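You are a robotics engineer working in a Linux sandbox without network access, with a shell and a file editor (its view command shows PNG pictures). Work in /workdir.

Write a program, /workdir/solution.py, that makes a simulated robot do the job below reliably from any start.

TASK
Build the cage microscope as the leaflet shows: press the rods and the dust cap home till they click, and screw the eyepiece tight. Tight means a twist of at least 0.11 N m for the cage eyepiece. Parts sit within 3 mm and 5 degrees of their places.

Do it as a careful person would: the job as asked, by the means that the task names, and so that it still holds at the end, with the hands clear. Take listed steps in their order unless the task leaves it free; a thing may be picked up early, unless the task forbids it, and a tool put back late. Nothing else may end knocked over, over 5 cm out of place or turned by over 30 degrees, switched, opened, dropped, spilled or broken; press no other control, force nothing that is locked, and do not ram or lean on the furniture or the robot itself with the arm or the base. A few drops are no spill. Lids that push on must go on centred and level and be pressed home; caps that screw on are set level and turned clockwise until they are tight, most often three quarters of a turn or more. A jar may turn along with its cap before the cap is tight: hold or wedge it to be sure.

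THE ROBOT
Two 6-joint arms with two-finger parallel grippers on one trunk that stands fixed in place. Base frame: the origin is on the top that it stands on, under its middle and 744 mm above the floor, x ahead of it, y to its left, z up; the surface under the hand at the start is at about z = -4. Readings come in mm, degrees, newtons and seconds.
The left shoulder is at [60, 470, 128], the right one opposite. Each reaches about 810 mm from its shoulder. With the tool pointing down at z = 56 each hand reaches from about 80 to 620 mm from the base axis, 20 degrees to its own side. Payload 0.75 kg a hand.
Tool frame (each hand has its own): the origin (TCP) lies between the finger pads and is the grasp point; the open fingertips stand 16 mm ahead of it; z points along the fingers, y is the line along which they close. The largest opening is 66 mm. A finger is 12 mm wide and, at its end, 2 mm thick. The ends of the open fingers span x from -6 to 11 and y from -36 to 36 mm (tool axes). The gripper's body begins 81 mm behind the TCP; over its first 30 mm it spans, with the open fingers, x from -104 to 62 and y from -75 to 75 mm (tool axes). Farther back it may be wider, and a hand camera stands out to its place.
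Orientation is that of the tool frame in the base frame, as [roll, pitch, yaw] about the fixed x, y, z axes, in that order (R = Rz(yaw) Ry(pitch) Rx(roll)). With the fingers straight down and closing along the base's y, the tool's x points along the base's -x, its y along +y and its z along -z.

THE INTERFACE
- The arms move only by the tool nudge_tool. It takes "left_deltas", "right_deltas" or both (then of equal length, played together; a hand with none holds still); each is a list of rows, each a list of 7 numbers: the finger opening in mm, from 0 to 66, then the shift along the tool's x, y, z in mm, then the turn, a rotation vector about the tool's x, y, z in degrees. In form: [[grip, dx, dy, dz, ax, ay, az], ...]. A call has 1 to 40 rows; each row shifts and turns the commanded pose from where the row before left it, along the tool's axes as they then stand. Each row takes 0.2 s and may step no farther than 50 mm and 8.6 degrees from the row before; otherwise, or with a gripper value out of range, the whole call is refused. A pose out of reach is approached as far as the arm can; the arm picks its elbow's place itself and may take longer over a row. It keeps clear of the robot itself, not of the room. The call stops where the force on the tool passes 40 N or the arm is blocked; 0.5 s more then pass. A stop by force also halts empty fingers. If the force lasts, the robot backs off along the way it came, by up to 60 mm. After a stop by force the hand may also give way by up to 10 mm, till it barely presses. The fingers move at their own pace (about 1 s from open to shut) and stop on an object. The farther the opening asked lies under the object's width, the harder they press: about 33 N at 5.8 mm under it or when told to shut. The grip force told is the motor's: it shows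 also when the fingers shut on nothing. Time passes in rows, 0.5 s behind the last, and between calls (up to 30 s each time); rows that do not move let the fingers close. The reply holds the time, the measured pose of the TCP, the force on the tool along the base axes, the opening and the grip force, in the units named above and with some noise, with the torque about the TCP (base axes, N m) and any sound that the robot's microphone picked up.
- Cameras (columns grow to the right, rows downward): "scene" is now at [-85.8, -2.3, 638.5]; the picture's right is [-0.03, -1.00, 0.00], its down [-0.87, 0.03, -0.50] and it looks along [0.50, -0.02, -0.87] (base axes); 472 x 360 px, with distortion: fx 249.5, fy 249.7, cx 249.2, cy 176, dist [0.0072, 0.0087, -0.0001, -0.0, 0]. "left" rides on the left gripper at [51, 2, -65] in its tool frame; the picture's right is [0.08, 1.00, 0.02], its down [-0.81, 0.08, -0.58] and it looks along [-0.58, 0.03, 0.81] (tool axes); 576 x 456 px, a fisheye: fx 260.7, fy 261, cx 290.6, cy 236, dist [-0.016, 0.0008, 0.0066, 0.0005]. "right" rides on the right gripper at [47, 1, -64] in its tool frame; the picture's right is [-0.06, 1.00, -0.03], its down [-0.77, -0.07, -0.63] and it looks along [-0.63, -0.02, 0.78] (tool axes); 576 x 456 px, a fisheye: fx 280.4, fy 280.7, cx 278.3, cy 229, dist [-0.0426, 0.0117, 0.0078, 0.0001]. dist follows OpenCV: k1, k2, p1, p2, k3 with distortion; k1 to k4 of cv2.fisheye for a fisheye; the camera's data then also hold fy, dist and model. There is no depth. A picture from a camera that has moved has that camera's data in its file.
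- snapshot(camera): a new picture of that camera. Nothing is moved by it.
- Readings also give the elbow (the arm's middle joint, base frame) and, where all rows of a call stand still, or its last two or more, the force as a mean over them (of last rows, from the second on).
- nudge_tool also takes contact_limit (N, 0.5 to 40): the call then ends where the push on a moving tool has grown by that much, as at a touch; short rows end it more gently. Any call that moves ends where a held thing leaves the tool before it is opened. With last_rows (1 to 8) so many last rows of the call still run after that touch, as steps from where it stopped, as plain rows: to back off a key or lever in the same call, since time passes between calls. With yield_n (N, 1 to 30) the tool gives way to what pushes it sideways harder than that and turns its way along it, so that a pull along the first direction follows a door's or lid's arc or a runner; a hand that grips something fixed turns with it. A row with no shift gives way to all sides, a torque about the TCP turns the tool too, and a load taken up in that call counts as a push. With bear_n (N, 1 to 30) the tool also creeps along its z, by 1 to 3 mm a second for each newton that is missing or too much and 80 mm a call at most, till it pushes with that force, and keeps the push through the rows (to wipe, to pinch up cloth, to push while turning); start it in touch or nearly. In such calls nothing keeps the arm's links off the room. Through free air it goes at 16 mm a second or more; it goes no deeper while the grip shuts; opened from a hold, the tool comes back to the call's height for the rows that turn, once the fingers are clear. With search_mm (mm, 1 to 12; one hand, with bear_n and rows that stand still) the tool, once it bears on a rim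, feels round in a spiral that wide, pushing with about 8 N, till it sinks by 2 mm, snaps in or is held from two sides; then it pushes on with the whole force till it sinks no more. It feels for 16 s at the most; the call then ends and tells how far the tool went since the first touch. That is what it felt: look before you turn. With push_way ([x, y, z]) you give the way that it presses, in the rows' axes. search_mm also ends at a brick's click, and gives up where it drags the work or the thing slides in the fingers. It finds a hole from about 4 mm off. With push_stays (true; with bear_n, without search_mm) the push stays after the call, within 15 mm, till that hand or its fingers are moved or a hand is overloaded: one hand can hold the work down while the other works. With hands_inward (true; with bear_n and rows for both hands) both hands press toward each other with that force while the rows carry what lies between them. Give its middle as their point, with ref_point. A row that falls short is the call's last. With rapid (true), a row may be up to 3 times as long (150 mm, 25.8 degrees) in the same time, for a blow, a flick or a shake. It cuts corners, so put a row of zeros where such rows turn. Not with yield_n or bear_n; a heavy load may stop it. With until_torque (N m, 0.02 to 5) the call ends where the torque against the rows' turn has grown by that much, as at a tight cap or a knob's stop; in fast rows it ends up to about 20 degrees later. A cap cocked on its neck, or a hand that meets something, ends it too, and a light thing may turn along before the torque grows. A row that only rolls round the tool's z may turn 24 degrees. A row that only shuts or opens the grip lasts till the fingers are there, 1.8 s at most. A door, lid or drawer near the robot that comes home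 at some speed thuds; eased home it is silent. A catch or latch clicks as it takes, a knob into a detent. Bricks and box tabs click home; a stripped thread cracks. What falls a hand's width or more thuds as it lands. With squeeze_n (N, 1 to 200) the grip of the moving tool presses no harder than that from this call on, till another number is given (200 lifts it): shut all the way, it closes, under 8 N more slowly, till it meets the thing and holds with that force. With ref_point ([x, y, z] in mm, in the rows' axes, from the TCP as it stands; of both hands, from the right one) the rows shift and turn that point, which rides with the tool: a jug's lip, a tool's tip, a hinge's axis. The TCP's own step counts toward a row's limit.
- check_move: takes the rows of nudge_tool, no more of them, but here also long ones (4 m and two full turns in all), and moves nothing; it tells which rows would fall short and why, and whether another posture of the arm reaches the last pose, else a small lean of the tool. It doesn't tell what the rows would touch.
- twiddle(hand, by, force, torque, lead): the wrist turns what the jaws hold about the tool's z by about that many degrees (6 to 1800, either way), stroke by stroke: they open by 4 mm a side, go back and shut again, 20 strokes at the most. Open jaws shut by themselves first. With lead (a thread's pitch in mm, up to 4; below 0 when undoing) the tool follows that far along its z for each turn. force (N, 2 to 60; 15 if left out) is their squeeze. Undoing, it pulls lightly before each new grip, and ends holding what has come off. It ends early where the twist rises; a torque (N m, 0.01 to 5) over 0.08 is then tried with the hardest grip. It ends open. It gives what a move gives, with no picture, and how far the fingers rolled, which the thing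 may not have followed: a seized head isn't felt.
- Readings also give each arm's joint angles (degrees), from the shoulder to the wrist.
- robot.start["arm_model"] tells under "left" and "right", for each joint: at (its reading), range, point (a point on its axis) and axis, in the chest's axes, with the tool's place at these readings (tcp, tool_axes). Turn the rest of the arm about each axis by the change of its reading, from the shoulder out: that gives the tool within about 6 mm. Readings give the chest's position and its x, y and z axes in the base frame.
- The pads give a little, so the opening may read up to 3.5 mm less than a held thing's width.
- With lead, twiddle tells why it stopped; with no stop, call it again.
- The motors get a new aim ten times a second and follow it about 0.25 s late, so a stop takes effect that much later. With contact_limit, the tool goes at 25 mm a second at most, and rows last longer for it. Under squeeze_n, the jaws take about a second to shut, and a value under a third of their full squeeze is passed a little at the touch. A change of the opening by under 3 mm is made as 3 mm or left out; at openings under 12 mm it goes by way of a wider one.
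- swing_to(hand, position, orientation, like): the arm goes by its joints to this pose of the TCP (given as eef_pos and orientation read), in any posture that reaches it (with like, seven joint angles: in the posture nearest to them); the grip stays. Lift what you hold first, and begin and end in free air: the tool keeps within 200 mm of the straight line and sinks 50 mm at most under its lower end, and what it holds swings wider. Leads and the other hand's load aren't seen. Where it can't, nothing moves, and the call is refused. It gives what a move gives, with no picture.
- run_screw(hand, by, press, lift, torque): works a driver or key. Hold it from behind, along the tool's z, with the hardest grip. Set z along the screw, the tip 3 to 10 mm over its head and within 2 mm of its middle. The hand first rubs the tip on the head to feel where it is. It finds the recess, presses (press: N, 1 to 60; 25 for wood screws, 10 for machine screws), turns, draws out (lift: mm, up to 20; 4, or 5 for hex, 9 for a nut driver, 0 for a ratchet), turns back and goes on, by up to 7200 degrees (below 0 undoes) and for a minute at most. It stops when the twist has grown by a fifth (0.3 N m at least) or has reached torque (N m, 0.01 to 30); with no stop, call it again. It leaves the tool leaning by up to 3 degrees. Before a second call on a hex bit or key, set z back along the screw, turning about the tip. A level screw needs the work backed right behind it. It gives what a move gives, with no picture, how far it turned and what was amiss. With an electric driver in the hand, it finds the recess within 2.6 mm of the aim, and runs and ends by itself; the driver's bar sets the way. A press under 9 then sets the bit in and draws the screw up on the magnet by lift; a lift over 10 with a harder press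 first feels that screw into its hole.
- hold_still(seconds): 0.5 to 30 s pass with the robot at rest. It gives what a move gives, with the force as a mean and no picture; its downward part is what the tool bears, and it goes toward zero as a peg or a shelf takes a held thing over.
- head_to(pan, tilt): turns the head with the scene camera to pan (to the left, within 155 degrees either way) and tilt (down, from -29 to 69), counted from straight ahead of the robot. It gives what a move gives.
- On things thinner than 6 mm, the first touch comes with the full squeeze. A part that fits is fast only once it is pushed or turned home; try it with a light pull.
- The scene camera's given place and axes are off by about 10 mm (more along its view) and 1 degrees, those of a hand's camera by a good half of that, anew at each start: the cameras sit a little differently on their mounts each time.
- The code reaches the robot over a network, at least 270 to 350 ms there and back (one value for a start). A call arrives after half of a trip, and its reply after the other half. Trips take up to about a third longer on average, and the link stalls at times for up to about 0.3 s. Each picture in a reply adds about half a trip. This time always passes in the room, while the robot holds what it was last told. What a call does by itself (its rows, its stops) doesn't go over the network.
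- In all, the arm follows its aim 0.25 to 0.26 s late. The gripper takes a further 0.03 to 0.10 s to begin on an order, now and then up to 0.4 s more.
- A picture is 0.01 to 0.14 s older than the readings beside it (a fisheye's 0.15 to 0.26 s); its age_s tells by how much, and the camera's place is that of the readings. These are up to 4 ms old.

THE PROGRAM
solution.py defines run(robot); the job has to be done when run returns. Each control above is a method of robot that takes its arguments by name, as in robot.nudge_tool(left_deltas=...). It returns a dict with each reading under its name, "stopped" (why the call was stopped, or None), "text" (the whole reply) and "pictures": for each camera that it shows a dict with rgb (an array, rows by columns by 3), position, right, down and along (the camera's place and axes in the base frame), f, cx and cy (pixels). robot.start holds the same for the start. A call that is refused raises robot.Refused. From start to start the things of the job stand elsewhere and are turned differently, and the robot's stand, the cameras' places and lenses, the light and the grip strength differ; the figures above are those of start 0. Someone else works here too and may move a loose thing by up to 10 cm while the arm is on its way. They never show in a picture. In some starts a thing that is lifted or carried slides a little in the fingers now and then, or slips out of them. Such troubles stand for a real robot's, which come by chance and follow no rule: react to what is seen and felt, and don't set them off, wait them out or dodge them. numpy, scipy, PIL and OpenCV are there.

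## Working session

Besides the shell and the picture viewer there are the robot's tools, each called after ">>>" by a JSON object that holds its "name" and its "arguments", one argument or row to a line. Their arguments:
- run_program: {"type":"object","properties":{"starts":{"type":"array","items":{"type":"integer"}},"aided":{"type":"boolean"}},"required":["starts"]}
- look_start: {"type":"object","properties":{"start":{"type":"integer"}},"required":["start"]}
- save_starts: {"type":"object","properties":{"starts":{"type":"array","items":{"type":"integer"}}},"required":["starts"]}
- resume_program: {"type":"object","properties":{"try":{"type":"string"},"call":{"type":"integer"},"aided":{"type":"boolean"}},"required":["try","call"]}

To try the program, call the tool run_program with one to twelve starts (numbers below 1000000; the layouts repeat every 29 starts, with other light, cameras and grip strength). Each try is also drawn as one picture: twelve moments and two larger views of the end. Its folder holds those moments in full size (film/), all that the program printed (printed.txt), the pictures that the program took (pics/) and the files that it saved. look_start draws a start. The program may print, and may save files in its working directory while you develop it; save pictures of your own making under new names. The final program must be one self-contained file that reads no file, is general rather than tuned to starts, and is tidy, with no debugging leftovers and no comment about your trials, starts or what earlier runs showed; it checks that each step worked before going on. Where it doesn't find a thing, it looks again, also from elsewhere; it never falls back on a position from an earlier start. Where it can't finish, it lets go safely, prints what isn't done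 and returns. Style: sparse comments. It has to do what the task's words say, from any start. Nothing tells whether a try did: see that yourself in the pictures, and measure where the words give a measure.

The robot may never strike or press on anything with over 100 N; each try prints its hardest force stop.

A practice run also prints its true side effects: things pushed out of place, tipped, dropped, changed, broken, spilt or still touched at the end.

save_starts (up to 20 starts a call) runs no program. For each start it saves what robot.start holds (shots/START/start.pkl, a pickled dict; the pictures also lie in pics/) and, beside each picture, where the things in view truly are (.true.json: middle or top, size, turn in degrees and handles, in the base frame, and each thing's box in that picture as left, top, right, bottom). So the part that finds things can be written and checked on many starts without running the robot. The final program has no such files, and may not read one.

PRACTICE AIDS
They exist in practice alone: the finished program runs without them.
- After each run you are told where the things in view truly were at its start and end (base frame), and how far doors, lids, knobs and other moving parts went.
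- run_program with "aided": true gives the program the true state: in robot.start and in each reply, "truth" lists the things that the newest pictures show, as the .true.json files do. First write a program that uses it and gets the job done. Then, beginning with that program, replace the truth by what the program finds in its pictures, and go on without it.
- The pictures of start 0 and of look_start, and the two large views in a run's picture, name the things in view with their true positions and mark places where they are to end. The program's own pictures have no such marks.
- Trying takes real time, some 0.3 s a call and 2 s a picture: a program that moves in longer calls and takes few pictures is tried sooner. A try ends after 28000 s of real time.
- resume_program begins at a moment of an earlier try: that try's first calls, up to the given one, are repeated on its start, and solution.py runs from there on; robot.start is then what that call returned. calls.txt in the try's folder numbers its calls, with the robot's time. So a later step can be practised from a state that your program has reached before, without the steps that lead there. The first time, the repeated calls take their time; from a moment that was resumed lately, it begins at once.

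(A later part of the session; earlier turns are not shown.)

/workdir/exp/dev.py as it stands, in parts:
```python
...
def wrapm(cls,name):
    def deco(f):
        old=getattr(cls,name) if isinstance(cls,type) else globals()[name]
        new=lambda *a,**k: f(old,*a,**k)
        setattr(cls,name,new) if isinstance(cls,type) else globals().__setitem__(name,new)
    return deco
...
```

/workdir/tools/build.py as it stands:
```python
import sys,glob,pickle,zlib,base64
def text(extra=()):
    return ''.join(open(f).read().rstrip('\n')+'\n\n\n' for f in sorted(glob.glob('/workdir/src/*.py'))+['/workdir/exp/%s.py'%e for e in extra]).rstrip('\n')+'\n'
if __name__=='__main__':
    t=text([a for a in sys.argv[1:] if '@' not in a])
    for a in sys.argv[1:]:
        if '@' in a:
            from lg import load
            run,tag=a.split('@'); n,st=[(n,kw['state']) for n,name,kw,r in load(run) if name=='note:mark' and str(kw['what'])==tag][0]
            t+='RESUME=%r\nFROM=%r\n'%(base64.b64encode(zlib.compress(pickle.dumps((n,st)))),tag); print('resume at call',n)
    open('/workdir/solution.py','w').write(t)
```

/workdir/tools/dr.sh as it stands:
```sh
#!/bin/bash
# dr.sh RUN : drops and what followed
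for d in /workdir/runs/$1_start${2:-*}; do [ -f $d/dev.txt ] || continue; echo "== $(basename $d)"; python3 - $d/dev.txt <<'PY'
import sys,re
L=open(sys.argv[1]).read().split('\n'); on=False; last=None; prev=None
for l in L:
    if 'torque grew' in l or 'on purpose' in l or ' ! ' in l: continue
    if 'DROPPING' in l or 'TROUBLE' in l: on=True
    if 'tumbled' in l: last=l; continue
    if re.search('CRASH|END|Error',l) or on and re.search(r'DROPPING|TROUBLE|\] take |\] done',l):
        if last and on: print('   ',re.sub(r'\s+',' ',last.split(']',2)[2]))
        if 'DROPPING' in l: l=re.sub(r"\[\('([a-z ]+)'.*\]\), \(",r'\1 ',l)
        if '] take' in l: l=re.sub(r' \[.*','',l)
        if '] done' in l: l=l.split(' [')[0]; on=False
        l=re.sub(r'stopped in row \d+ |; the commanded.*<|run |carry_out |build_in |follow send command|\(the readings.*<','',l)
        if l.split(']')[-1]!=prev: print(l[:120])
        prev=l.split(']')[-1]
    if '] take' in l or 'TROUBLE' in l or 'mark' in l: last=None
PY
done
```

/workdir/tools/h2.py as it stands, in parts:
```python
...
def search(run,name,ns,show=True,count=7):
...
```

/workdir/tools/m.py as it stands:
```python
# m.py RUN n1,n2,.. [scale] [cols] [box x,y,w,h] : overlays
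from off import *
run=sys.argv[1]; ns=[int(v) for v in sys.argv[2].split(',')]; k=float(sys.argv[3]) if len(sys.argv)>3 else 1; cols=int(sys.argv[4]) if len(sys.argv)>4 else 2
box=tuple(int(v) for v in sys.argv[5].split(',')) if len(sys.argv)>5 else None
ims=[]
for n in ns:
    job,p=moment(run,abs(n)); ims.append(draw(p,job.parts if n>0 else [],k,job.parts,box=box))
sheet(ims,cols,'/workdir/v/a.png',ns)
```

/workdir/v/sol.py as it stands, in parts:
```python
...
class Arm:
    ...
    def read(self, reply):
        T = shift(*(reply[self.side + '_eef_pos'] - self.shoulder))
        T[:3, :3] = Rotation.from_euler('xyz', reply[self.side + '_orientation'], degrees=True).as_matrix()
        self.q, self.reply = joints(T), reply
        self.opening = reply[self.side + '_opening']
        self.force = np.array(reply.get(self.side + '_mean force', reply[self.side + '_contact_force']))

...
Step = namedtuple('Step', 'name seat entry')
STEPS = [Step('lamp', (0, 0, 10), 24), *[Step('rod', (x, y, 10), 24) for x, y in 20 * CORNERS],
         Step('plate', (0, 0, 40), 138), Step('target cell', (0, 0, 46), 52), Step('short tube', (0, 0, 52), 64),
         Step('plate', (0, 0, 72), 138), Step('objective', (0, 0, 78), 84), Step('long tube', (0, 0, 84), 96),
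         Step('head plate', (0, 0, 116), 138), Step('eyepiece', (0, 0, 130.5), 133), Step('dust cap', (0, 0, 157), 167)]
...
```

```bash
cd /workdir/tools && cat > st.py <<'E'
# st.py RUNNO.. : insertion attempts and inspection scores per step
import sys,glob,re,collections
A=collections.defaultdict(list); I=collections.defaultdict(list); N=collections.defaultdict(list)
for r in sys.argv[1:]:
  for f in sorted(glob.glob(f'/workdir/runs/{r}_*/dev.txt')):
    for blk in open(f).read().split('==== mark ')[2:]:
        m=re.search(r'\] done ([a-z ]+) \[',blk)
        if not m or 'DROPPING' in blk: continue
        name=m[1]; s=f.split('start')[1].split('/')[0]
        A[name].append((len(re.findall(r'\]   sink '+name,blk)),s))
        tail=re.split(r'\]   (?:move|roll|bear)',blk)[-1]; sc=[float(x) for x in re.findall(r'fit '+name+r'  ([\d.-]+)',tail)]
        if sc: I[name].append((sc[-1],s)); N[name].append(len(sc))
for k in A: print(k,'tries',dict(sorted(collections.Counter(a for a,_ in A[k]).items())),[s for a,s in A[k] if a>3],'views',dict(collections.Counter(N[k])),'low',sorted(I[k])[:3])
E
python3 st.py 028 030 031
```

```text
lamp tries {1: 26, 2: 1, 3: 3} [] views {1: 30} low [(0.78, '80'), (0.79, '65'), (0.79, '83')]
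rod tries {1: 116, 2: 15, 3: 2} [] views {1: 132, 2: 1} low [(0.47, '81'), (0.57, '6'), (0.57, '69')]
plate tries {1: 56, 2: 3, 3: 2, 11: 1} ['2'] views {1: 62} low [(0.64, '44'), (0.65, '65'), (0.65, '73')]
target cell tries {1: 24, 2: 1, 3: 2, 4: 2, 7: 1} ['2', '21', '75'] views {1: 30} low [(0.55, '44'), (0.61, '73'), (0.67, '58')]
short tube tries {1: 27, 2: 1, 3: 3} [] views {1: 31} low [(0.6, '51'), (0.64, '61'), (0.64, '9')]
objective tries {1: 22, 2: 5, 3: 2} [] views {1: 29} low [(0.61, '71'), (0.64, '82'), (0.67, '44')]
long tube tries {1: 28, 2: 1} [] views {1: 29} low [(0.69, '5'), (0.71, '61'), (0.72, '46')]
head plate tries {1: 27, 2: 1, 3: 1, 4: 1} ['48'] views {1: 30} low [(0.71, '65'), (0.75, '77'), (0.76, '16')]
eyepiece tries {1: 26, 3: 1} [] views {1: 27} low [(0.6, '21'), (0.62, '75'), (0.62, '8')]
dust cap tries {1: 23, 2: 4} [] views {1: 27} low [(0.78, '16'), (0.78, '82'), (0.79, '77')]
```

```bash
cd /workdir && sed -n '/mark 6/,/mark 7/p' runs/030_start75/dev.txt | grep -v "fit base" | cut -c1-150 | sed 's/  */ /g; s/target cell/tc/' | head -50; cat tools/h11.py | head -12
```

```text
[320] ==== mark 6 real 1197 cpu 160
[320] take tc left cost 7.85 lean 54 [ -57. 36. 95. 42. 84. -136.] [-45. 49. 59. -61. 73. 103.] to [344. -58. 46.]
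[326] fit tc 0.78 [-0.4 -0.79 0.16] [0. 0. 0.]
[326] fit tc 0.79 [-0.48 -0.95 0.22] [0. 0. 0.]
[331] hover [-0.44 0.7 -0.13] [0.13 0.2 0.13] 5
[332] fit tc 0.72 [ 0.28 -0.2 -0.32] [0. 0. 0.]
[332] fit tc 0.72 [ 0.29 -0.19 -0.32] [0. 0. 0.]
[334] opening 23.6 width 24.88
[340] fit tc held 0.7 [ 0.36 0.35 -0. ] [ 0.11 0.1 -0. ]
[340] fit tc held 0.7 [ 0.37 0.35 -0.01] [ 0.12 0.08 -0. ]
[341] move tc [ 2.02 0.81 141.55] ([339.0, -62.0, 143.0], -38.0, 0) [ 6.7 -7.9 0.2]
[342] move tc [ 1.73 0.33 69.84] ([339.0, -63.0, 71.0], -38.0, 0) [ 0.8 -0.5 1.4]
[343] fit tc held 0.57 [-0.13 -0.13 0.09] [-0.21 0.25 -0. ]
[343] fit tc held 0.57 [-0.1 -0.12 0.09] [-0.23 0.22 -0. ]
[353] hover [0.08 0.05 1.52] [ 0.31 -0.05 0.1 ] 10
[354] sink tc [ 1.09 -0.89 51.04] ([339.0, -64.0, 52.0], -37.0, 0) [1.9 0.1 3.6]
[355] move tc [ 0.79 -0.45 67.71] ([338.0, -64.0, 69.0], -38.0, 0) [ 1.2 -0.6 -3.3]
[356] fit tc held 0.59 [ 0.15 0.17 -0.03] [ 0.1 -0.17 0. ]
[356] fit tc held 0.59 [ 0.15 0.15 -0.04] [ 0.16 -0.25 0. ]
[361] hover [-0.12 -0.08 -1.77] [0.21 0.18 0.06] 5
[362] sink tc [ 0.51 -0.31 50.35] ([338.0, -64.0, 52.0], -38.0, 0) [-0.4 -0.8 2.8]
[363] glide tc [ 0.57 -0.38 50.15] ([338.0, -64.0, 52.0], -38.0, 0) [-0.2 1.9 5. ]
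[364] move tc [-0.23 0.14 69.04] ([337.0, -64.0, 71.0], -38.0, 0) [ 0.4 -0.9 -3.9]
[365] fit tc held 0.57 [-0.07 -0.1 0.09] [-0.46 0.32 -0. ]
[365] fit tc held 0.57 [-0.08 -0.12 0.1 ] [-0.5 0.36 -0. ]
[380] hover [ 0.23 0.14 -0.26] [ 0.22 0.01 -0.09] 15
[381] sink tc [ 1.19 -0.53 50.56] ([338.0, -64.0, 52.0], -38.0, 0) [1.5 0.2 4.2]
[382] glide tc [ 1.18 -0.5 50.37] ([338.0, -64.0, 52.0], -38.0, 0) [ 1.5 -0.1 6. ]
[383] move tc [ 1.07 -0.33 68.45] ([338.0, -64.0, 70.0], -38.0, 1) [ 0.2 0.4 -2.8]
[384] fit tc held 0.57 [ 0.1 0.1 -0.06] [ 0.32 -0.31 -0. ]
[384] fit tc held 0.57 [ 0.11 0.11 -0.07] [ 0.34 -0.32 -0. ]
[404] hover [ 0.14 -0.05 -0.31] [ 0. -0.02 -0.26] 20
[405] sink tc [ 1.08 -0.3 50.5 ] ([338.0, -64.0, 52.0], -38.0, 0) [ 0.2 -0.4 4. ]
[406] glide tc [ 0.94 -0.33 50.31] ([338.0, -64.0, 52.0], -38.0, 1) [-1.3 4.3 6.7]
[407] move tc [ 0.42 -0.14 68.91] ([338.0, -64.0, 71.0], -38.0, 0) [ 0.9 -1.3 -3. ]
[408] fit tc held 0.57 [-0.07 -0.07 0.03] [-0.15 0.02 0. ]
[408] fit tc held 0.57 [-0.06 -0.06 0.02] [-0.12 -0.01 0. ]
[433] hover [-0.34 0.31 -0.87] [ 0.08 0.04 -0.39] 25
[434] sink tc [-0.46 -0.47 50.65] ([337.0, -65.0, 52.0], -38.0, 0) [ 0.4 -0.3 3. ]
[435] glide tc [-0.41 -0.52 50.55] ([337.0, -65.0, 52.0], -38.0, 0) [0.2 2.1 5.9]
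[436] move tc [ 0.33 0.66 69.36] ([337.0, -63.0, 71.0], -38.0, 0) [ 1. -0.8 -3.6]
[437] fit tc held 0.64 [ 0.18 0.15 -0.05] [ 0.08 -0.27 -0. ]
[437] fit tc held 0.63 [ 0.21 0.21 -0.06] [ 0.15 -0.27 -0. ]
[452] hover [0.32 0.1 0.13] [ 0.19 -0.09 0.19] 15
[453] sink tc [ 1.89 -1.35 51.22] ([339.0, -65.0, 53.0], -38.0, 0) [-0.6 3.3 5.1]
[454] move tc [ 0.86 0.43 70.35] ([338.0, -64.0, 72.0], -38.0, 0) [ 1.3 0.5 -3.4]
[455] fit tc held 0.57 [-0.2 -0.2 0.12] [-0.48 0.48 0. ]
[455] fit tc held 0.57 [-0.2 -0.21 0.13] [-0.53 0.51 0. ]
[460] hover [ 0.14 -0.08 1.1 ] [-0.05 -0.07 -0.27] 5
[461] sink tc [ 0.66 0.81 50.54] ([338.0, -63.0, 52.0], -38.0, 1) [ 0.6 -1. 2.6]
# h11.py RUN from to name : distinct true places of the named things
from lg import *
import sys
run,a,b,name=sys.argv[1],int(sys.argv[2]),int(sys.argv[3]),sys.argv[4]; seen={}; sn=[]
for n,nm,kw,r in load('/workdir/runs/'+run):
    if a<=n<=b and 'truth' in r:
        if nm=='snapshot': sn.append(n)
        for t in r['truth']:
            if name in t['name']: seen.setdefault((tuple(t['centre']),t['tilt']),[]).append(n)
print(run,[(k,v[0],v[-1]) for k,v in seen.items()][-int(sys.argv[5]) if len(sys.argv)>5 else -4:],'snaps',sn[:12])
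```

```bash
cd /workdir && cat > exp/e10.py <<'E'
SALT=2
def PICK(r): return [1,2,4]
del STEPS[5:]
ALL=['lamp','plate','target cell','short tube','plate','objective','long tube','head plate','eyepiece','dust cap']
@wrapm(Job,'take_stock')
def _(old,job):
    keep=STEPS[:]; STEPS[:]=[Step(n,0,0) for n in ALL]; old(job); STEPS[:]=keep
E
python3 tools/build.py dev e8 e9 e10
```

```text
(no output)
```

>>> {"name": "run_program", "arguments": {
  "starts": [41,42,43,45,47,49,50,52,56,59],
  "aided": true
}}

```text
start 41: the program ran to its end; ended at 1734 s after 700 calls; force stops 0; side effects: none; picture: runs/032_start41/film.png
truly, at the start (base frame, mm): cage base middle [413.0, 18.0, 5.0], turned 90.0 degrees; lamp puck middle [509.0, -106.0, 8.0], turned -36.0 degrees; cage plate middle [147.0, -169.0, -1.0], turned 113.0 degrees; target cell middle [306.0, -5.0, 2.0], turned -115.0 degrees; short spacer tube middle [180.0, 166.0, 3.0], turned 138.0 degrees; cage plate middle [422.0, -232.0, -1.0], turned 86.0 degrees; objective cell middle [179.0, 44.0, 2.0], turned -150.0 degrees; long spacer tube middle [523.0, -283.0, 9.0], turned -156.0 degrees; head plate middle [491.0, 217.0, 2.0], turned 16.0 degrees; cage rod middle [318.0, 132.0, 57.0], turned 24.0 degrees; cage rod middle [360.0, 128.0, 57.0], turned -79.0 degrees; cage rod middle [399.0, 131.0, 57.0], turned 114.0 degrees; cage rod middle [441.0, 130.0, 57.0], turned 127.0 degrees; cage eyepiece middle [343.0, -218.0, 8.0], turned -54.0 degrees; dust cap middle [399.0, -85.0, 0.0], turned -130.0 degrees; rod stand middle [380.0, 130.0, 7.0], turned -90.0 degrees
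truly, at the end (base frame, mm): cage base middle [488.0, 38.0, 5.0], turned 79.0 degrees; lamp puck middle [488.0, 38.0, 17.0], turned 14.0 degrees; cage plate middle [147.0, -169.0, -1.0], turned 113.0 degrees; target cell middle [306.0, -5.0, 2.0], turned -115.0 degrees; short spacer tube middle [180.0, 166.0, 3.0], turned 138.0 degrees; cage plate middle [422.0, -232.0, -1.0], turned 86.0 degrees; objective cell middle [179.0, 44.0, 2.0], turned -150.0 degrees; long spacer tube middle [523.0, -283.0, 9.0], turned -156.0 degrees; head plate middle [491.0, 217.0, 2.0], turned 16.0 degrees; cage rod middle [397.0, 145.0, 23.0], turned 105.0 degrees; cage rod middle [361.0, 128.0, 57.0], turned -79.0 degrees; cage rod middle [399.0, 131.0, 57.0], turned 114.0 degrees; cage rod middle [441.0, 130.0, 57.0], turned 127.0 degrees; cage eyepiece middle [343.0, -218.0, 8.0], turned -54.0 degrees; dust cap middle [399.0, -85.0, 0.0], turned -130.0 degrees; steering mirror middle [311.0, 489.0, 38.0], turned -88.0 degrees
Stopped: the rod cannot be reached. Not built in: rod, rod, rod, rod

start 42: the program ran to its end; ended at 3370 s after 1596 calls; force stops 1, the hardest at 41 N; side effects: none; picture: runs/032_start42/film.png
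truly, at the start (base frame, mm): cage base middle [321.0, 0.0, 10.0], turned -81.0 degrees; lamp puck middle [113.0, 164.0, 13.0], turned 117.0 degrees; cage plate middle [469.0, 73.0, 4.0], turned -60.0 degrees; target cell middle [181.0, -15.0, 7.0], turned 134.0 degrees; short spacer tube middle [460.0, -157.0, 8.0], turned 101.0 degrees; cage plate middle [211.0, 111.0, 4.0], turned 5.0 degrees; objective cell middle [409.0, 328.0, 7.0], turned 67.0 degrees; long spacer tube middle [464.0, 222.0, 14.0], turned -168.0 degrees; head plate middle [356.0, -282.0, 7.0], turned -38.0 degrees; cage rod middle [312.0, 227.0, 66.0], turned -81.0 degrees; cage rod middle [349.0, 204.0, 66.0], turned -139.0 degrees; cage rod middle [393.0, 189.0, 66.0], turned -82.0 degrees; cage rod middle [434.0, 167.0, 66.0], turned -128.0 degrees; cage eyepiece middle [357.0, -125.0, 13.0], turned -154.0 degrees; dust cap middle [274.0, -147.0, 5.0], turned -13.0 degrees; steering mirror middle [339.0, 484.0, 46.0], turned -88.0 degrees
truly, at the end (base frame, mm): 
The microscope is built.

start 43: the program ran to its end; ended at 1677 s after 682 calls; force stops 0; side effects: none; picture: runs/032_start43/film.png
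truly, at the start (base frame, mm): cage base middle [319.0, 48.0, 10.0], turned 178.0 degrees; lamp puck middle [54.0, 80.0, 13.0], turned 8.0 degrees; cage plate middle [432.0, 23.0, 4.0], turned -99.0 degrees; target cell middle [150.0, 54.0, 7.0], turned -134.0 degrees; short spacer tube middle [335.0, -334.0, 8.0], turned 136.0 degrees; cage plate middle [311.0, -181.0, 4.0], turned -148.0 degrees; objective cell middle [245.0, -111.0, 7.0], turned 137.0 degrees; long spacer tube middle [174.0, -164.0, 14.0], turned 131.0 degrees; head plate middle [500.0, -172.0, 6.0], turned -44.0 degrees; cage rod middle [245.0, 212.0, 68.0], turned -106.0 degrees; cage rod middle [291.0, 201.0, 68.0], turned -74.0 degrees; cage rod middle [333.0, 184.0, 68.0], turned -146.0 degrees; cage rod middle [377.0, 171.0, 68.0], turned -137.0 degrees; cage eyepiece middle [423.0, 320.0, 13.0], turned 14.0 degrees; dust cap middle [518.0, -31.0, 5.0], turned -87.0 degrees; rod stand middle [313.0, 191.0, 12.0], turned -106.0 degrees
truly, at the end (base frame, mm): cage base middle [319.0, 48.0, 10.0], turned 178.0 degrees; lamp puck middle [319.0, 48.0, 24.0], turned 174.0 degrees; cage plate middle [432.0, 23.0, 4.0], turned -99.0 degrees; target cell middle [150.0, 54.0, 7.0], turned -134.0 degrees; short spacer tube middle [335.0, -334.0, 8.0], turned 136.0 degrees; cage plate middle [311.0, -181.0, 4.0], turned -148.0 degrees; objective cell middle [245.0, -111.0, 7.0], turned 137.0 degrees; long spacer tube middle [174.0, -164.0, 14.0], turned 131.0 degrees; head plate middle [500.0, -172.0, 6.0], turned -44.0 degrees; cage rod middle [340.0, 69.0, 74.0], turned -167.0 degrees; cage rod middle [339.0, 27.0, 74.0], turned 25.0 degrees; cage rod middle [298.0, 28.0, 74.0], turned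 148.0 degrees; cage rod middle [299.0, 70.0, 74.0], turned 144.0 degrees; cage eyepiece middle [423.0, 320.0, 13.0], turned 14.0 degrees; dust cap middle [518.0, -31.0, 5.0], turned -87.0 degrees; expander lens middle [344.0, 494.0, 48.0], turned -88.0 degrees
The microscope is built.

start 45: the program ran to its end; ended at 3949 s after 1840 calls; force stops 0; side effects: none; picture: runs/032_start45/film.png
truly, at the start (base frame, mm): cage base middle [343.0, -204.0, 11.0], turned 80.0 degrees; lamp puck middle [366.0, 100.0, 14.0], turned 79.0 degrees; cage plate middle [216.0, -284.0, 5.0], turned 137.0 degrees; target cell middle [474.0, 9.0, 8.0], turned 24.0 degrees; short spacer tube middle [248.0, -522.0, 9.0], turned 156.0 degrees; cage plate middle [452.0, -326.0, 5.0], turned 159.0 degrees; objective cell middle [150.0, -237.0, 8.0], turned -130.0 degrees; long spacer tube middle [315.0, -489.0, 15.0], turned -162.0 degrees; head plate middle [103.0, -331.0, 7.0], turned 71.0 degrees; cage rod middle [175.0, -84.0, 66.0], turned -19.0 degrees; cage rod middle [219.0, -70.0, 66.0], turned -33.0 degrees; cage rod middle [259.0, -55.0, 66.0], turned 171.0 degrees; cage rod middle [300.0, -38.0, 66.0], turned 100.0 degrees; cage eyepiece middle [389.0, -388.0, 14.0], turned 109.0 degrees; dust cap middle [495.0, -144.0, 6.0], turned -155.0 degrees; rod stand middle [238.0, -62.0, 13.0], turned -71.0 degrees
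truly, at the end (base frame, mm): cage base middle [341.0, -203.0, 11.0], turned 82.0 degrees; lamp puck middle [340.0, -203.0, 24.0], turned -42.0 degrees; cage plate middle [216.0, -284.0, 5.0], turned 137.0 degrees; target cell middle [474.0, 9.0, 8.0], turned 24.0 degrees; short spacer tube middle [248.0, -522.0, 9.0], turned 156.0 degrees; cage plate middle [452.0, -326.0, 5.0], turned 159.0 degrees; objective cell middle [150.0, -237.0, 8.0], turned -130.0 degrees; long spacer tube middle [315.0, -489.0, 15.0], turned -162.0 degrees; head plate middle [103.0, -331.0, 7.0], turned 71.0 degrees; cage rod middle [358.0, -225.0, 72.0], turned -153.0 degrees; cage rod middle [324.0, -181.0, 72.0], turned -128.0 degrees; cage rod middle [318.0, -220.0, 72.0], turned 66.0 degrees; cage rod middle [363.0, -186.0, 72.0], turned -103.0 degrees; cage eyepiece middle [389.0, -388.0, 14.0], turned 109.0 degrees; dust cap middle [495.0, -144.0, 6.0], turned -155.0 degrees; steering mirror middle [255.0, 305.0, 43.0], turned -100.0 degrees
The microscope is built.

start 47: the program ran to its end; ended at 3509 s after 1607 calls; force stops 0; side effects: none; picture: runs/032_start47/film.png
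truly, at the start (base frame, mm): cage base middle [265.0, 107.0, 9.0], turned -174.0 degrees; lamp puck middle [172.0, 82.0, 12.0], turned -124.0 degrees; cage plate middle [474.0, 334.0, 4.0], turned -40.0 degrees; target cell middle [121.0, 211.0, 6.0], turned -65.0 degrees; short spacer tube middle [441.0, -184.0, 7.0], turned -20.0 degrees; cage plate middle [423.0, 43.0, 4.0], turned 165.0 degrees; objective cell middle [476.0, -259.0, 6.0], turned -133.0 degrees; long spacer tube middle [350.0, -112.0, 13.0], turned 29.0 degrees; head plate middle [66.0, -217.0, 6.0], turned -4.0 degrees; cage rod middle [234.0, 273.0, 63.0], turned -119.0 degrees; cage rod middle [275.0, 264.0, 63.0], turned -105.0 degrees; cage rod middle [316.0, 253.0, 63.0], turned -105.0 degrees; cage rod middle [356.0, 239.0, 63.0], turned -135.0 degrees; cage eyepiece middle [241.0, -254.0, 12.0], turned 109.0 degrees; dust cap middle [65.0, -100.0, 5.0], turned -61.0 degrees; rod stand middle [296.0, 257.0, 11.0], turned -105.0 degrees
truly, at the end (base frame, mm): cage base middle [267.0, 113.0, 9.0], turned -169.0 degrees; lamp puck middle [267.0, 114.0, 22.0], turned -176.0 degrees; cage plate middle [474.0, 334.0, 4.0], turned -40.0 degrees; target cell middle [121.0, 211.0, 6.0], turned -65.0 degrees; short spacer tube middle [441.0, -184.0, 7.0], turned -20.0 degrees; cage plate middle [423.0, 43.0, 4.0], turned 165.0 degrees; objective cell middle [476.0, -259.0, 6.0], turned -133.0 degrees; long spacer tube middle [350.0, -112.0, 13.0], turned 29.0 degrees; head plate middle [66.0, -217.0, 6.0], turned -4.0 degrees; cage rod middle [299.0, 104.0, 24.0], turned 126.0 degrees; cage rod middle [252.0, 91.0, 69.0], turned -175.0 degrees; cage rod middle [245.0, 128.0, 69.0],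 turned -158.0 degrees; cage rod middle [282.0, 135.0, 69.0], turned 155.0 degrees; cage eyepiece middle [241.0, -254.0, 12.0], turned 109.0 degrees; dust cap middle [65.0, -100.0, 5.0], turned -61.0 degrees; steering mirror middle [309.0, 548.0, 48.0], turned -109.0 degrees
Stopped: the rod is not fast. Not built in: rod

start 49: the program ran to its end; ended at 1924 s after 804 calls; force stops 1, the hardest at 40 N; side effects: none; picture: runs/032_start49/film.png
truly, at the start (base frame, mm): cage base middle [306.0, -67.0, 12.0], turned -101.0 degrees; lamp puck middle [199.0, -288.0, 15.0], turned -81.0 degrees; cage plate middle [162.0, -184.0, 6.0], turned 132.0 degrees; target cell middle [432.0, 65.0, 9.0], turned -14.0 degrees; short spacer tube middle [201.0, 292.0, 10.0], turned 76.0 degrees; cage plate middle [321.0, -265.0, 6.0], turned 61.0 degrees; objective cell middle [447.0, -125.0, 9.0], turned 155.0 degrees; long spacer tube middle [197.0, 164.0, 16.0], turned -97.0 degrees; head plate middle [479.0, -44.0, 8.0], turned 126.0 degrees; cage rod middle [171.0, 81.0, 71.0], turned -138.0 degrees; cage rod middle [217.0, 73.0, 71.0], turned 78.0 degrees; cage rod middle [264.0, 64.0, 71.0], turned 162.0 degrees; cage rod middle [311.0, 55.0, 71.0], turned 75.0 degrees; cage eyepiece middle [485.0, -287.0, 15.0], turned -9.0 degrees; dust cap middle [439.0, 251.0, 7.0], turned -126.0 degrees; rod stand middle [241.0, 68.0, 14.0], turned -100.0 degrees
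truly, at the end (base frame, mm): cage base middle [306.0, -67.0, 12.0], turned -101.0 degrees; lamp puck middle [307.0, -67.0, 26.0], turned 147.0 degrees; cage plate middle [162.0, -184.0, 6.0], turned 132.0 degrees; target cell middle [432.0, 65.0, 9.0], turned -14.0 degrees; short spacer tube middle [201.0, 292.0, 10.0], turned 76.0 degrees; cage plate middle [321.0, -265.0, 6.0], turned 61.0 degrees; objective cell middle [447.0, -125.0, 9.0], turned 155.0 degrees; long spacer tube middle [197.0, 164.0, 16.0], turned -97.0 degrees; head plate middle [479.0, -44.0, 8.0], turned 126.0 degrees; cage rod middle [135.0, 20.0, 71.0], turned -116.0 degrees; cage rod middle [290.0, -42.0, 77.0], turned -91.0 degrees; cage rod middle [452.0, -230.0, 2.0], turned 4.0 degrees; cage rod middle [275.0, 46.0, 71.0], turned 95.0 degrees; cage eyepiece middle [485.0, -287.0, 15.0], turned -9.0 degrees; dust cap middle [439.0, 251.0, 7.0], turned -126.0 degrees; steering mirror middle [286.0, 448.0, 47.0], turned -96.0 degrees
Stopped: the base is not where it was. Not built in: rod, rod, rod

start 50: the program ran to its end; ended at 3227 s after 1511 calls; force stops 1, the hardest at 46 N; side effects: none; picture: runs/032_start50/film.png
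truly, at the start (base frame, mm): cage base middle [312.0, 12.0, 4.0], turned 15.0 degrees; lamp puck middle [188.0, -290.0, 6.0], turned 80.0 degrees; cage plate middle [415.0, -287.0, -2.0], turned 9.0 degrees; target cell middle [488.0, 201.0, 1.0], turned 4.0 degrees; short spacer tube middle [314.0, -106.0, 2.0], turned 98.0 degrees; cage plate middle [69.0, -86.0, -2.0], turned -162.0 degrees; objective cell middle [92.0, 235.0, 1.0], turned -105.0 degrees; long spacer tube middle [372.0, 298.0, 7.0], turned 59.0 degrees; head plate middle [225.0, -231.0, 0.0], turned -30.0 degrees; cage rod middle [282.0, 169.0, 58.0], turned -137.0 degrees; cage rod middle [326.0, 172.0, 58.0], turned -91.0 degrees; cage rod middle [371.0, 169.0, 58.0], turned -95.0 degrees; cage rod middle [412.0, 166.0, 58.0], turned -120.0 degrees; cage eyepiece middle [451.0, -63.0, 6.0], turned 44.0 degrees; dust cap middle [181.0, -81.0, -1.0], turned 19.0 degrees; phase plate middle [405.0, 370.0, 21.0], turned -142.0 degrees
truly, at the end (base frame, mm): cage base middle [313.0, 14.0, 4.0], turned 17.0 degrees; lamp puck middle [313.0, 14.0, 16.0], turned -21.0 degrees; cage plate middle [415.0, -287.0, -2.0], turned 9.0 degrees; target cell middle [488.0, 201.0, 1.0], turned 4.0 degrees; short spacer tube middle [314.0, -106.0, 2.0], turned 98.0 degrees; cage plate middle [69.0, -86.0, -2.0], turned -162.0 degrees; objective cell middle [92.0, 235.0, 1.0], turned -105.0 degrees; long spacer tube middle [372.0, 298.0, 7.0], turned 59.0 degrees; head plate middle [225.0, -231.0, 0.0], turned -30.0 degrees; cage rod middle [337.0, 1.0, 63.0], turned 103.0 degrees; cage rod middle [326.0, 38.0, 63.0], turned 24.0 degrees; cage rod middle [289.0, 27.0, 63.0], turned -172.0 degrees;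 cage rod middle [300.0, -10.0, 63.0], turned -105.0 degrees; cage eyepiece middle [451.0, -63.0, 6.0], turned 44.0 degrees; dust cap middle [181.0, -81.0, -1.0], turned 19.0 degrees; steering mirror middle [316.0, 525.0, 36.0], turned -110.0 degrees
The microscope is built.

start 52: the program ran to its end; ended at 1562 s after 609 calls; force stops 0; side effects: none; picture: runs/032_start52/film.png
truly, at the start (base frame, mm): cage base middle [262.0, -52.0, 3.0], turned 171.0 degrees; lamp puck middle [41.0, -160.0, 6.0], turned -133.0 degrees; cage plate middle [56.0, -255.0, -3.0], turned -126.0 degrees; target cell middle [410.0, -304.0, 0.0], turned -144.0 degrees; short spacer tube middle [399.0, -96.0, 1.0], turned 136.0 degrees; cage plate middle [202.0, -275.0, -3.0], turned 51.0 degrees; objective cell middle [180.0, -141.0, 0.0], turned 18.0 degrees; long spacer tube middle [109.0, 218.0, 7.0], turned 129.0 degrees; head plate middle [275.0, -354.0, 0.0], turned -136.0 degrees; cage rod middle [223.0, 80.0, 58.0], turned -87.0 degrees; cage rod middle [267.0, 69.0, 58.0], turned -85.0 degrees; cage rod middle [308.0, 59.0, 58.0], turned -50.0 degrees; cage rod middle [352.0, 49.0, 58.0], turned -69.0 degrees; cage eyepiece middle [315.0, -192.0, 6.0], turned 158.0 degrees; dust cap middle [415.0, 59.0, -2.0], turned 76.0 degrees; rod stand middle [288.0, 62.0, 5.0], turned -104.0 degrees
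truly, at the end (base frame, mm): cage base middle [262.0, -52.0, 3.0], turned 171.0 degrees; lamp puck middle [263.0, -51.0, 16.0], turned 128.0 degrees; cage plate middle [56.0, -255.0, -3.0], turned -126.0 degrees; target cell middle [410.0, -304.0, 0.0], turned -144.0 degrees; short spacer tube middle [399.0, -96.0, 1.0], turned 136.0 degrees; cage plate middle [202.0, -275.0, -3.0], turned 51.0 degrees; objective cell middle [180.0, -141.0, 0.0], turned 18.0 degrees; long spacer tube middle [109.0, 218.0, 7.0], turned 129.0 degrees; head plate middle [275.0, -354.0, 0.0], turned -136.0 degrees; cage rod middle [223.0, 80.0, 58.0], turned -87.0 degrees; cage rod middle [322.0, 38.0, 22.0], turned -105.0 degrees; cage rod middle [313.0, 59.0, 58.0], turned -49.0 degrees; cage rod middle [355.0, 46.0, 58.0], turned -68.0 degrees; cage eyepiece middle [315.0, -192.0, 6.0], turned 158.0 degrees; dust cap middle [415.0, 59.0, -2.0], turned 76.0 degrees; steering mirror middle [283.0, 390.0, 37.0], turned -93.0 degrees
Stopped: the fingers are not at the rod. Not built in: rod, rod, rod, rod

start 56: the program ran to its end; ended at 1620 s after 730 calls; force stops 0; side effects: none; picture: runs/032_start56/film.png
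truly, at the start (base frame, mm): cage base middle [291.0, 58.0, 4.0], turned -173.0 degrees; lamp puck middle [93.0, 29.0, 7.0], turned 156.0 degrees; cage plate middle [501.0, -171.0, -2.0], turned 57.0 degrees; target cell middle [252.0, -138.0, 1.0], turned 17.0 degrees; short spacer tube middle [380.0, 358.0, 2.0], turned 52.0 degrees; cage plate middle [431.0, -43.0, -2.0], turned 47.0 degrees; objective cell middle [351.0, 244.0, 1.0], turned -7.0 degrees; long spacer tube middle [247.0, -245.0, 9.0], turned -61.0 degrees; head plate middle [129.0, -209.0, 1.0], turned 19.0 degrees; cage rod middle [216.0, 202.0, 64.0], turned -121.0 degrees; cage rod middle [268.0, 192.0, 64.0], turned -101.0 degrees; cage rod middle [310.0, 183.0, 64.0], turned -133.0 degrees; cage rod middle [362.0, 173.0, 64.0], turned -101.0 degrees; cage eyepiece middle [296.0, 348.0, 7.0], turned 159.0 degrees; dust cap middle [344.0, -205.0, -1.0], turned -18.0 degrees; rod stand middle [290.0, 189.0, 6.0], turned -101.0 degrees
truly, at the end (base frame, mm): cage base middle [291.0, 58.0, 4.0], turned -173.0 degrees; lamp puck middle [291.0, 57.0, 18.0], turned -2.0 degrees; cage plate middle [501.0, -171.0, -2.0], turned 57.0 degrees; target cell middle [252.0, -138.0, 1.0], turned 17.0 degrees; short spacer tube middle [380.0, 358.0, 2.0], turned 52.0 degrees; cage plate middle [431.0, -43.0, -2.0], turned 47.0 degrees; objective cell middle [351.0, 244.0, 1.0], turned -7.0 degrees; long spacer tube middle [247.0, -245.0, 9.0], turned -61.0 degrees; head plate middle [129.0, -209.0, 1.0], turned 19.0 degrees; cage rod middle [315.0, 39.0, 71.0], turned 95.0 degrees; cage rod middle [273.0, 35.0, 71.0], turned -159.0 degrees; cage rod middle [268.0, 77.0, 71.0], turned -38.0 degrees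; cage rod middle [310.0, 82.0, 71.0], turned 24.0 degrees; cage eyepiece middle [296.0, 348.0, 7.0], turned 159.0 degrees; dust cap middle [344.0, -205.0, -1.0], turned -18.0 degrees; steering mirror middle [285.0, 509.0, 36.0], turned -70.0 degrees
The microscope is built.

start 59: the program ran to its end; ended at 2708 s after 1077 calls; force stops 0; side effects: none; picture: runs/032_start59/film.png
truly, at the start (base frame, mm): cage base middle [300.0, -51.0, 8.0], turned -166.0 degrees; lamp puck middle [204.0, 189.0, 11.0], turned -50.0 degrees; cage plate middle [150.0, -135.0, 2.0], turned -63.0 degrees; target cell middle [107.0, 189.0, 5.0], turned -2.0 degrees; short spacer tube middle [252.0, -159.0, 6.0], turned 120.0 degrees; cage plate middle [21.0, -167.0, 2.0], turned -17.0 degrees; objective cell middle [270.0, 280.0, 5.0], turned 55.0 degrees; long spacer tube middle [375.0, -288.0, 12.0], turned -87.0 degrees; head plate middle [399.0, -228.0, 4.0], turned -114.0 degrees; cage rod middle [101.0, 112.0, 65.0], turned -104.0 degrees; cage rod middle [146.0, 116.0, 65.0], turned -65.0 degrees; cage rod middle [192.0, 116.0, 65.0], turned -90.0 degrees; cage rod middle [236.0, 119.0, 65.0], turned -87.0 degrees; cage eyepiece middle [92.0, -200.0, 11.0], turned -72.0 degrees; dust cap middle [201.0, -254.0, 3.0], turned 2.0 degrees; cage parts tray middle [517.0, -453.0, 14.0], turned -127.0 degrees
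truly, at the end (base frame, mm): cage base middle [300.0, -51.0, 8.0], turned -166.0 degrees; lamp puck middle [300.0, -51.0, 21.0], turned -50.0 degrees; cage plate middle [150.0, -135.0, 2.0], turned -63.0 degrees; target cell middle [107.0, 189.0, 5.0], turned -2.0 degrees; short spacer tube middle [252.0, -159.0, 6.0], turned 120.0 degrees; cage plate middle [21.0, -167.0, 2.0], turned -17.0 degrees; objective cell middle [270.0, 280.0, 5.0], turned 55.0 degrees; long spacer tube middle [375.0, -288.0, 12.0], turned -87.0 degrees; head plate middle [399.0, -228.0, 4.0], turned -114.0 degrees; cage rod middle [100.0, 112.0, 65.0], turned -103.0 degrees; cage rod middle [147.0, 117.0, 65.0], turned -65.0 degrees; cage rod middle [194.0, 116.0, 65.0], turned -98.0 degrees; cage rod middle [315.0, -26.0, 71.0], turned 21.0 degrees; cage eyepiece middle [92.0, -200.0, 11.0], turned -72.0 degrees; dust cap middle [201.0, -254.0, 3.0], turned 2.0 degrees; steering mirror middle [324.0, 448.0, 40.0], turned -103.0 degrees
Stopped: the rod is not to be found. Not built in: rod, rod, rod
```

```bash
cd /workdir && cp -r src /tmp/src_032; for s in 42 45 50; do bash tools/dr.sh 032 $s | sed 's/ cpu.*//; s/TROUBLE//' | cut -c1-90 | head -48; done
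```

```text
== 032_start42
[160] DROPPING rod [367.0, 95.0, 120.0], -105.0, 2))]
     0.67 [361. 134. 18.] 74
[242] take rod left cost 8.0 lean 61
[255]  (left hand): the force on the tool passed its limit at 41 N  sink glide send comman
[297] take rod right cost 8.95 lean -106
     0.72 [459. -42. 3.] 90
[376] take rod right cost 5.54 lean 61
[392]  the rod is not where it was < fetch take confirm
     0.6 [ 351. -126. 15.] 90
[608] take rod right cost 5.02 lean 53
[888] done rod
[904] DROPPING rod [315.0, 89.0, 123.0], 134.0, 1))]
     0.78 [259. 118. 10.] 82
[985] take rod left cost 2.43 lean 45
[1036] done rod
[1044]  the rod is not where it was < fetch take confirm
[1084] take rod left cost 0.45 lean 12
[1143] done rod
[1160] DROPPING rod [361.0, -17.0, 208.0], 122.0, 0))]
     0.62 [331. 52. 27.] 91
[1234] take rod left cost 7.41 lean 90
[1269] take rod right cost 4.87 lean 61
[1518]  the rod is not fast < build_in
[1557] take rod right cost 0.8 lean 12
[1593] done rod
[1596] END 5 real 3549
== 032_start45
[134] DROPPING rod [237.0, -85.0, 121.0], -30.0, 1))]
     0.68 [ 317. -113. 3.] 90
[292] take rod right cost 8.58 lean 61
[420]  the rod is not fast < build_in
     0.71 [ 256. -158. 3.] 90
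[479] take rod right cost 7.9 lean 61
[521] done rod
[536] DROPPING rod [300.0, -214.0, 123.0], 66.0, 0))]
     0.75 [ 333. -154. 27.] 89
[594] take rod right cost 5.92 lean 53
[637] done rod
[724] DROPPING rod [386.0, -178.0, 129.0], -117.0, 0))]
     0.59 [ 375. -109. 3.] 90
[800] take rod left cost 3.65 lean 53
[818]  the fingers are not at the rod < fetch take
[853] take rod right cost 5.49 lean 53
[988]  the rod is not fast < build_in
     0.62 [ 389. -393. 15.] 90
[1161] take rod left cost 4.61 lean 53
[1408]  the rod does not go in < insert
[1424] take rod left cost 0.81 lean 53
[1692]  the rod is not fast < build_in
     0.72 [ 372. -239. 27.] 88
[1746] take rod right cost 4.19 lean 36
[1836] done rod
[1840] END 5 real 4203
== 032_start50
[160] DROPPING rod [344.0, 59.0, 102.0], 84.0, 1))]
     0.7 [296. 114. 14.] 78
[230] take rod left cost 1.3 lean 45
[437] done rod
[453] DROPPING rod [269.0, 40.0, 101.0], 107.0, 1))]
     0.73 [332. 74. 25.] 89
[518] take rod left cost 3.27 lean 45
[644]  the rod is not fast < build_in
     0.73 [275. 18. 25.] 91
[713] take rod left cost 7.43 lean 90
[747] take rod right cost 4.45 lean 45
[832] done rod
[882] DROPPING rod [291.0, 157.0, 117.0], -130.0, 4))]
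     0.7 [235. 108. 3.] 90
[954] take rod right cost 4.32 lean 53
[1097]  (right hand): the held thing left the tool sink glide send command
     0.69 [379. 44. 22.] 69
[1172] take rod right cost 8.02 lean 61
[1193]  the fingers are not at the rod < fetch take
     0.72 [451. -63. 14.] 90
[1392] take rod right cost 9.65 lean 53
[1400]  (right hand): the force on the tool passed its limit at 46 N  sink glide send comm
     0.69 [379. 44. 21.] 71
[1469] take rod left cost 10.8 lean 61
[1508] done rod
[1511] END 5 real 3369
```

```bash
cd /workdir && awk -F'[][]' '$2>=608 && $2<=760' runs/032_start42/dev.txt | grep -v "fit base" | cut -c1-140 | sed 's/  */ /g' | head -34; cd tools; python3 m.py ../runs/032_start42 $(grep "fit rod held" ../runs/032_start42/dev.txt | awk -F'[][]' '$2>=608{print $2}' | uniq | head -3 | paste -sd,) 1.3 3 110,20,360,400
```

```text
[608] tumbled eyepiece [598, 601, 608] 0.6 [ 351. -126. 15.] 90 cpu 301
[608] take rod right cost 5.02 lean 53 [ 55. 32. 94. -47. 40. -88.] [ 79. 40. 72. -56. 70. 107.] to [333. 21. 10.]
[616] fit rod 0.74 [-2.05 2.34 -0.17] [-0. 0. 2.19]
[616] fit rod 0.75 [-2.02 5.2 -0.06] [-0. 0. 3.94]
[621] hover [ 0.39 -0.08 1.17] [ 0.16 -0.12 -0.06] 5
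[622] fit rod 0.73 [-0.12 0.55 0.01] [0. 0. 0.76]
[622] fit rod 0.74 [-0.35 0.52 -0.3 ] [0. 0. 0.76]
[625] opening 4.8 width 5.95
[630] fit rod held 0.73 [ 0.08 0.8 -0.26] [ 0.62 -0.07 -0. ]
[630] fit rod held 0.72 [ 0.08 0.8 -0.49] [ 0.62 -0.06 -0. ]
[630] fit rod held 0.75 [-0.01 -0.06 0.08] [-0.05 0. 0. ]
[630] fit rod held 0.75 [-0.01 -0.07 0.11] [-0.05 0.01 0. ]
[650] hover [ 0.19 -0.71 0.93] [ 0.02 0.34 -0.08] 20
[651] sink rod [22.42 20.39 25.05] ([339.0, 22.0, 86.0], 50.0, 178) [0.2 2.1 5.1]
[652] move rod [19.71 20.17 39.8 ] ([337.0, 22.0, 100.0], 49.0, 178) [ 0.5 -0.6 -3.9]
[653] move rod [-2.44 49.01 47.46] ([311.0, 47.0, 108.0], 50.0, 178) [-0.2 -9.7 -0.8]
[654] fit rod held 0.68 [ 0.03 0.28 -0.76] [ 0.26 -0.03 0. ]
[654] fit rod held 0.68 [ 0.03 0.28 -0.81] [ 0.25 -0.03 0. ]
[654] fit rod held 0.69 [-0. -0. 0.26] [-0. 0. -0.]
[654] fit rod held 0.7 [-0. -0.01 0.31] [-0. 0. -0.]
[674] hover [0.26 0.37 2.19] [ 0.05 0.05 -0.19] 20
[675] sink rod [21.94 20.32 24.75] ([339.0, 23.0, 86.0], 50.0, 178) [-0.3 -1.3 5.6]
[676] move rod [20.57 20.44 40.76] ([338.0, 23.0, 101.0], 50.0, 178) [ 0.3 -0.4 -3. ]
[677] move rod [-4.68 49.44 48.23] ([309.0, 47.0, 109.0], 50.0, 179) [-0.1 -9.5 -1.2]
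[685] fit rod held 0.72 [-0.01 -0.12 0.05] [-0.12 0.01 -0. ]
[685] fit rod held 0.72 [-0.01 -0.12 0.07] [-0.12 0.01 -0. ]
[685] fit rod held 0.7 [-0.01 -0.11 0.19] [-0.07 0.01 -0. ]
[685] fit rod held 0.71 [-0.01 -0.11 0.16] [-0.07 0.01 -0. ]
[705] hover [-0.04 0.32 1.02] [-0.26 0.28 -0.23] 20
[706] sink rod [21.94 20.28 24.17] ([338.0, 23.0, 86.0], 51.0, 177) [-0.3 1.4 5.4]
[707] move rod [20.22 20.07 40.95] ([338.0, 22.0, 102.0], 51.0, 178) [ 1.5 0.1 -3.9]
[708] move rod [-13.86 51.52 49.88] ([299.0, 48.0, 111.0], 51.0, 178) [-0.1 -3. 0.3]
[709] fit rod held 0.73 [ 0. 0.01 -0.39] [-0.03 0. -0. ]
[709] fit rod held 0.72 [ 0. 0.01 -0.52] [-0.02 0. -0. ]
```

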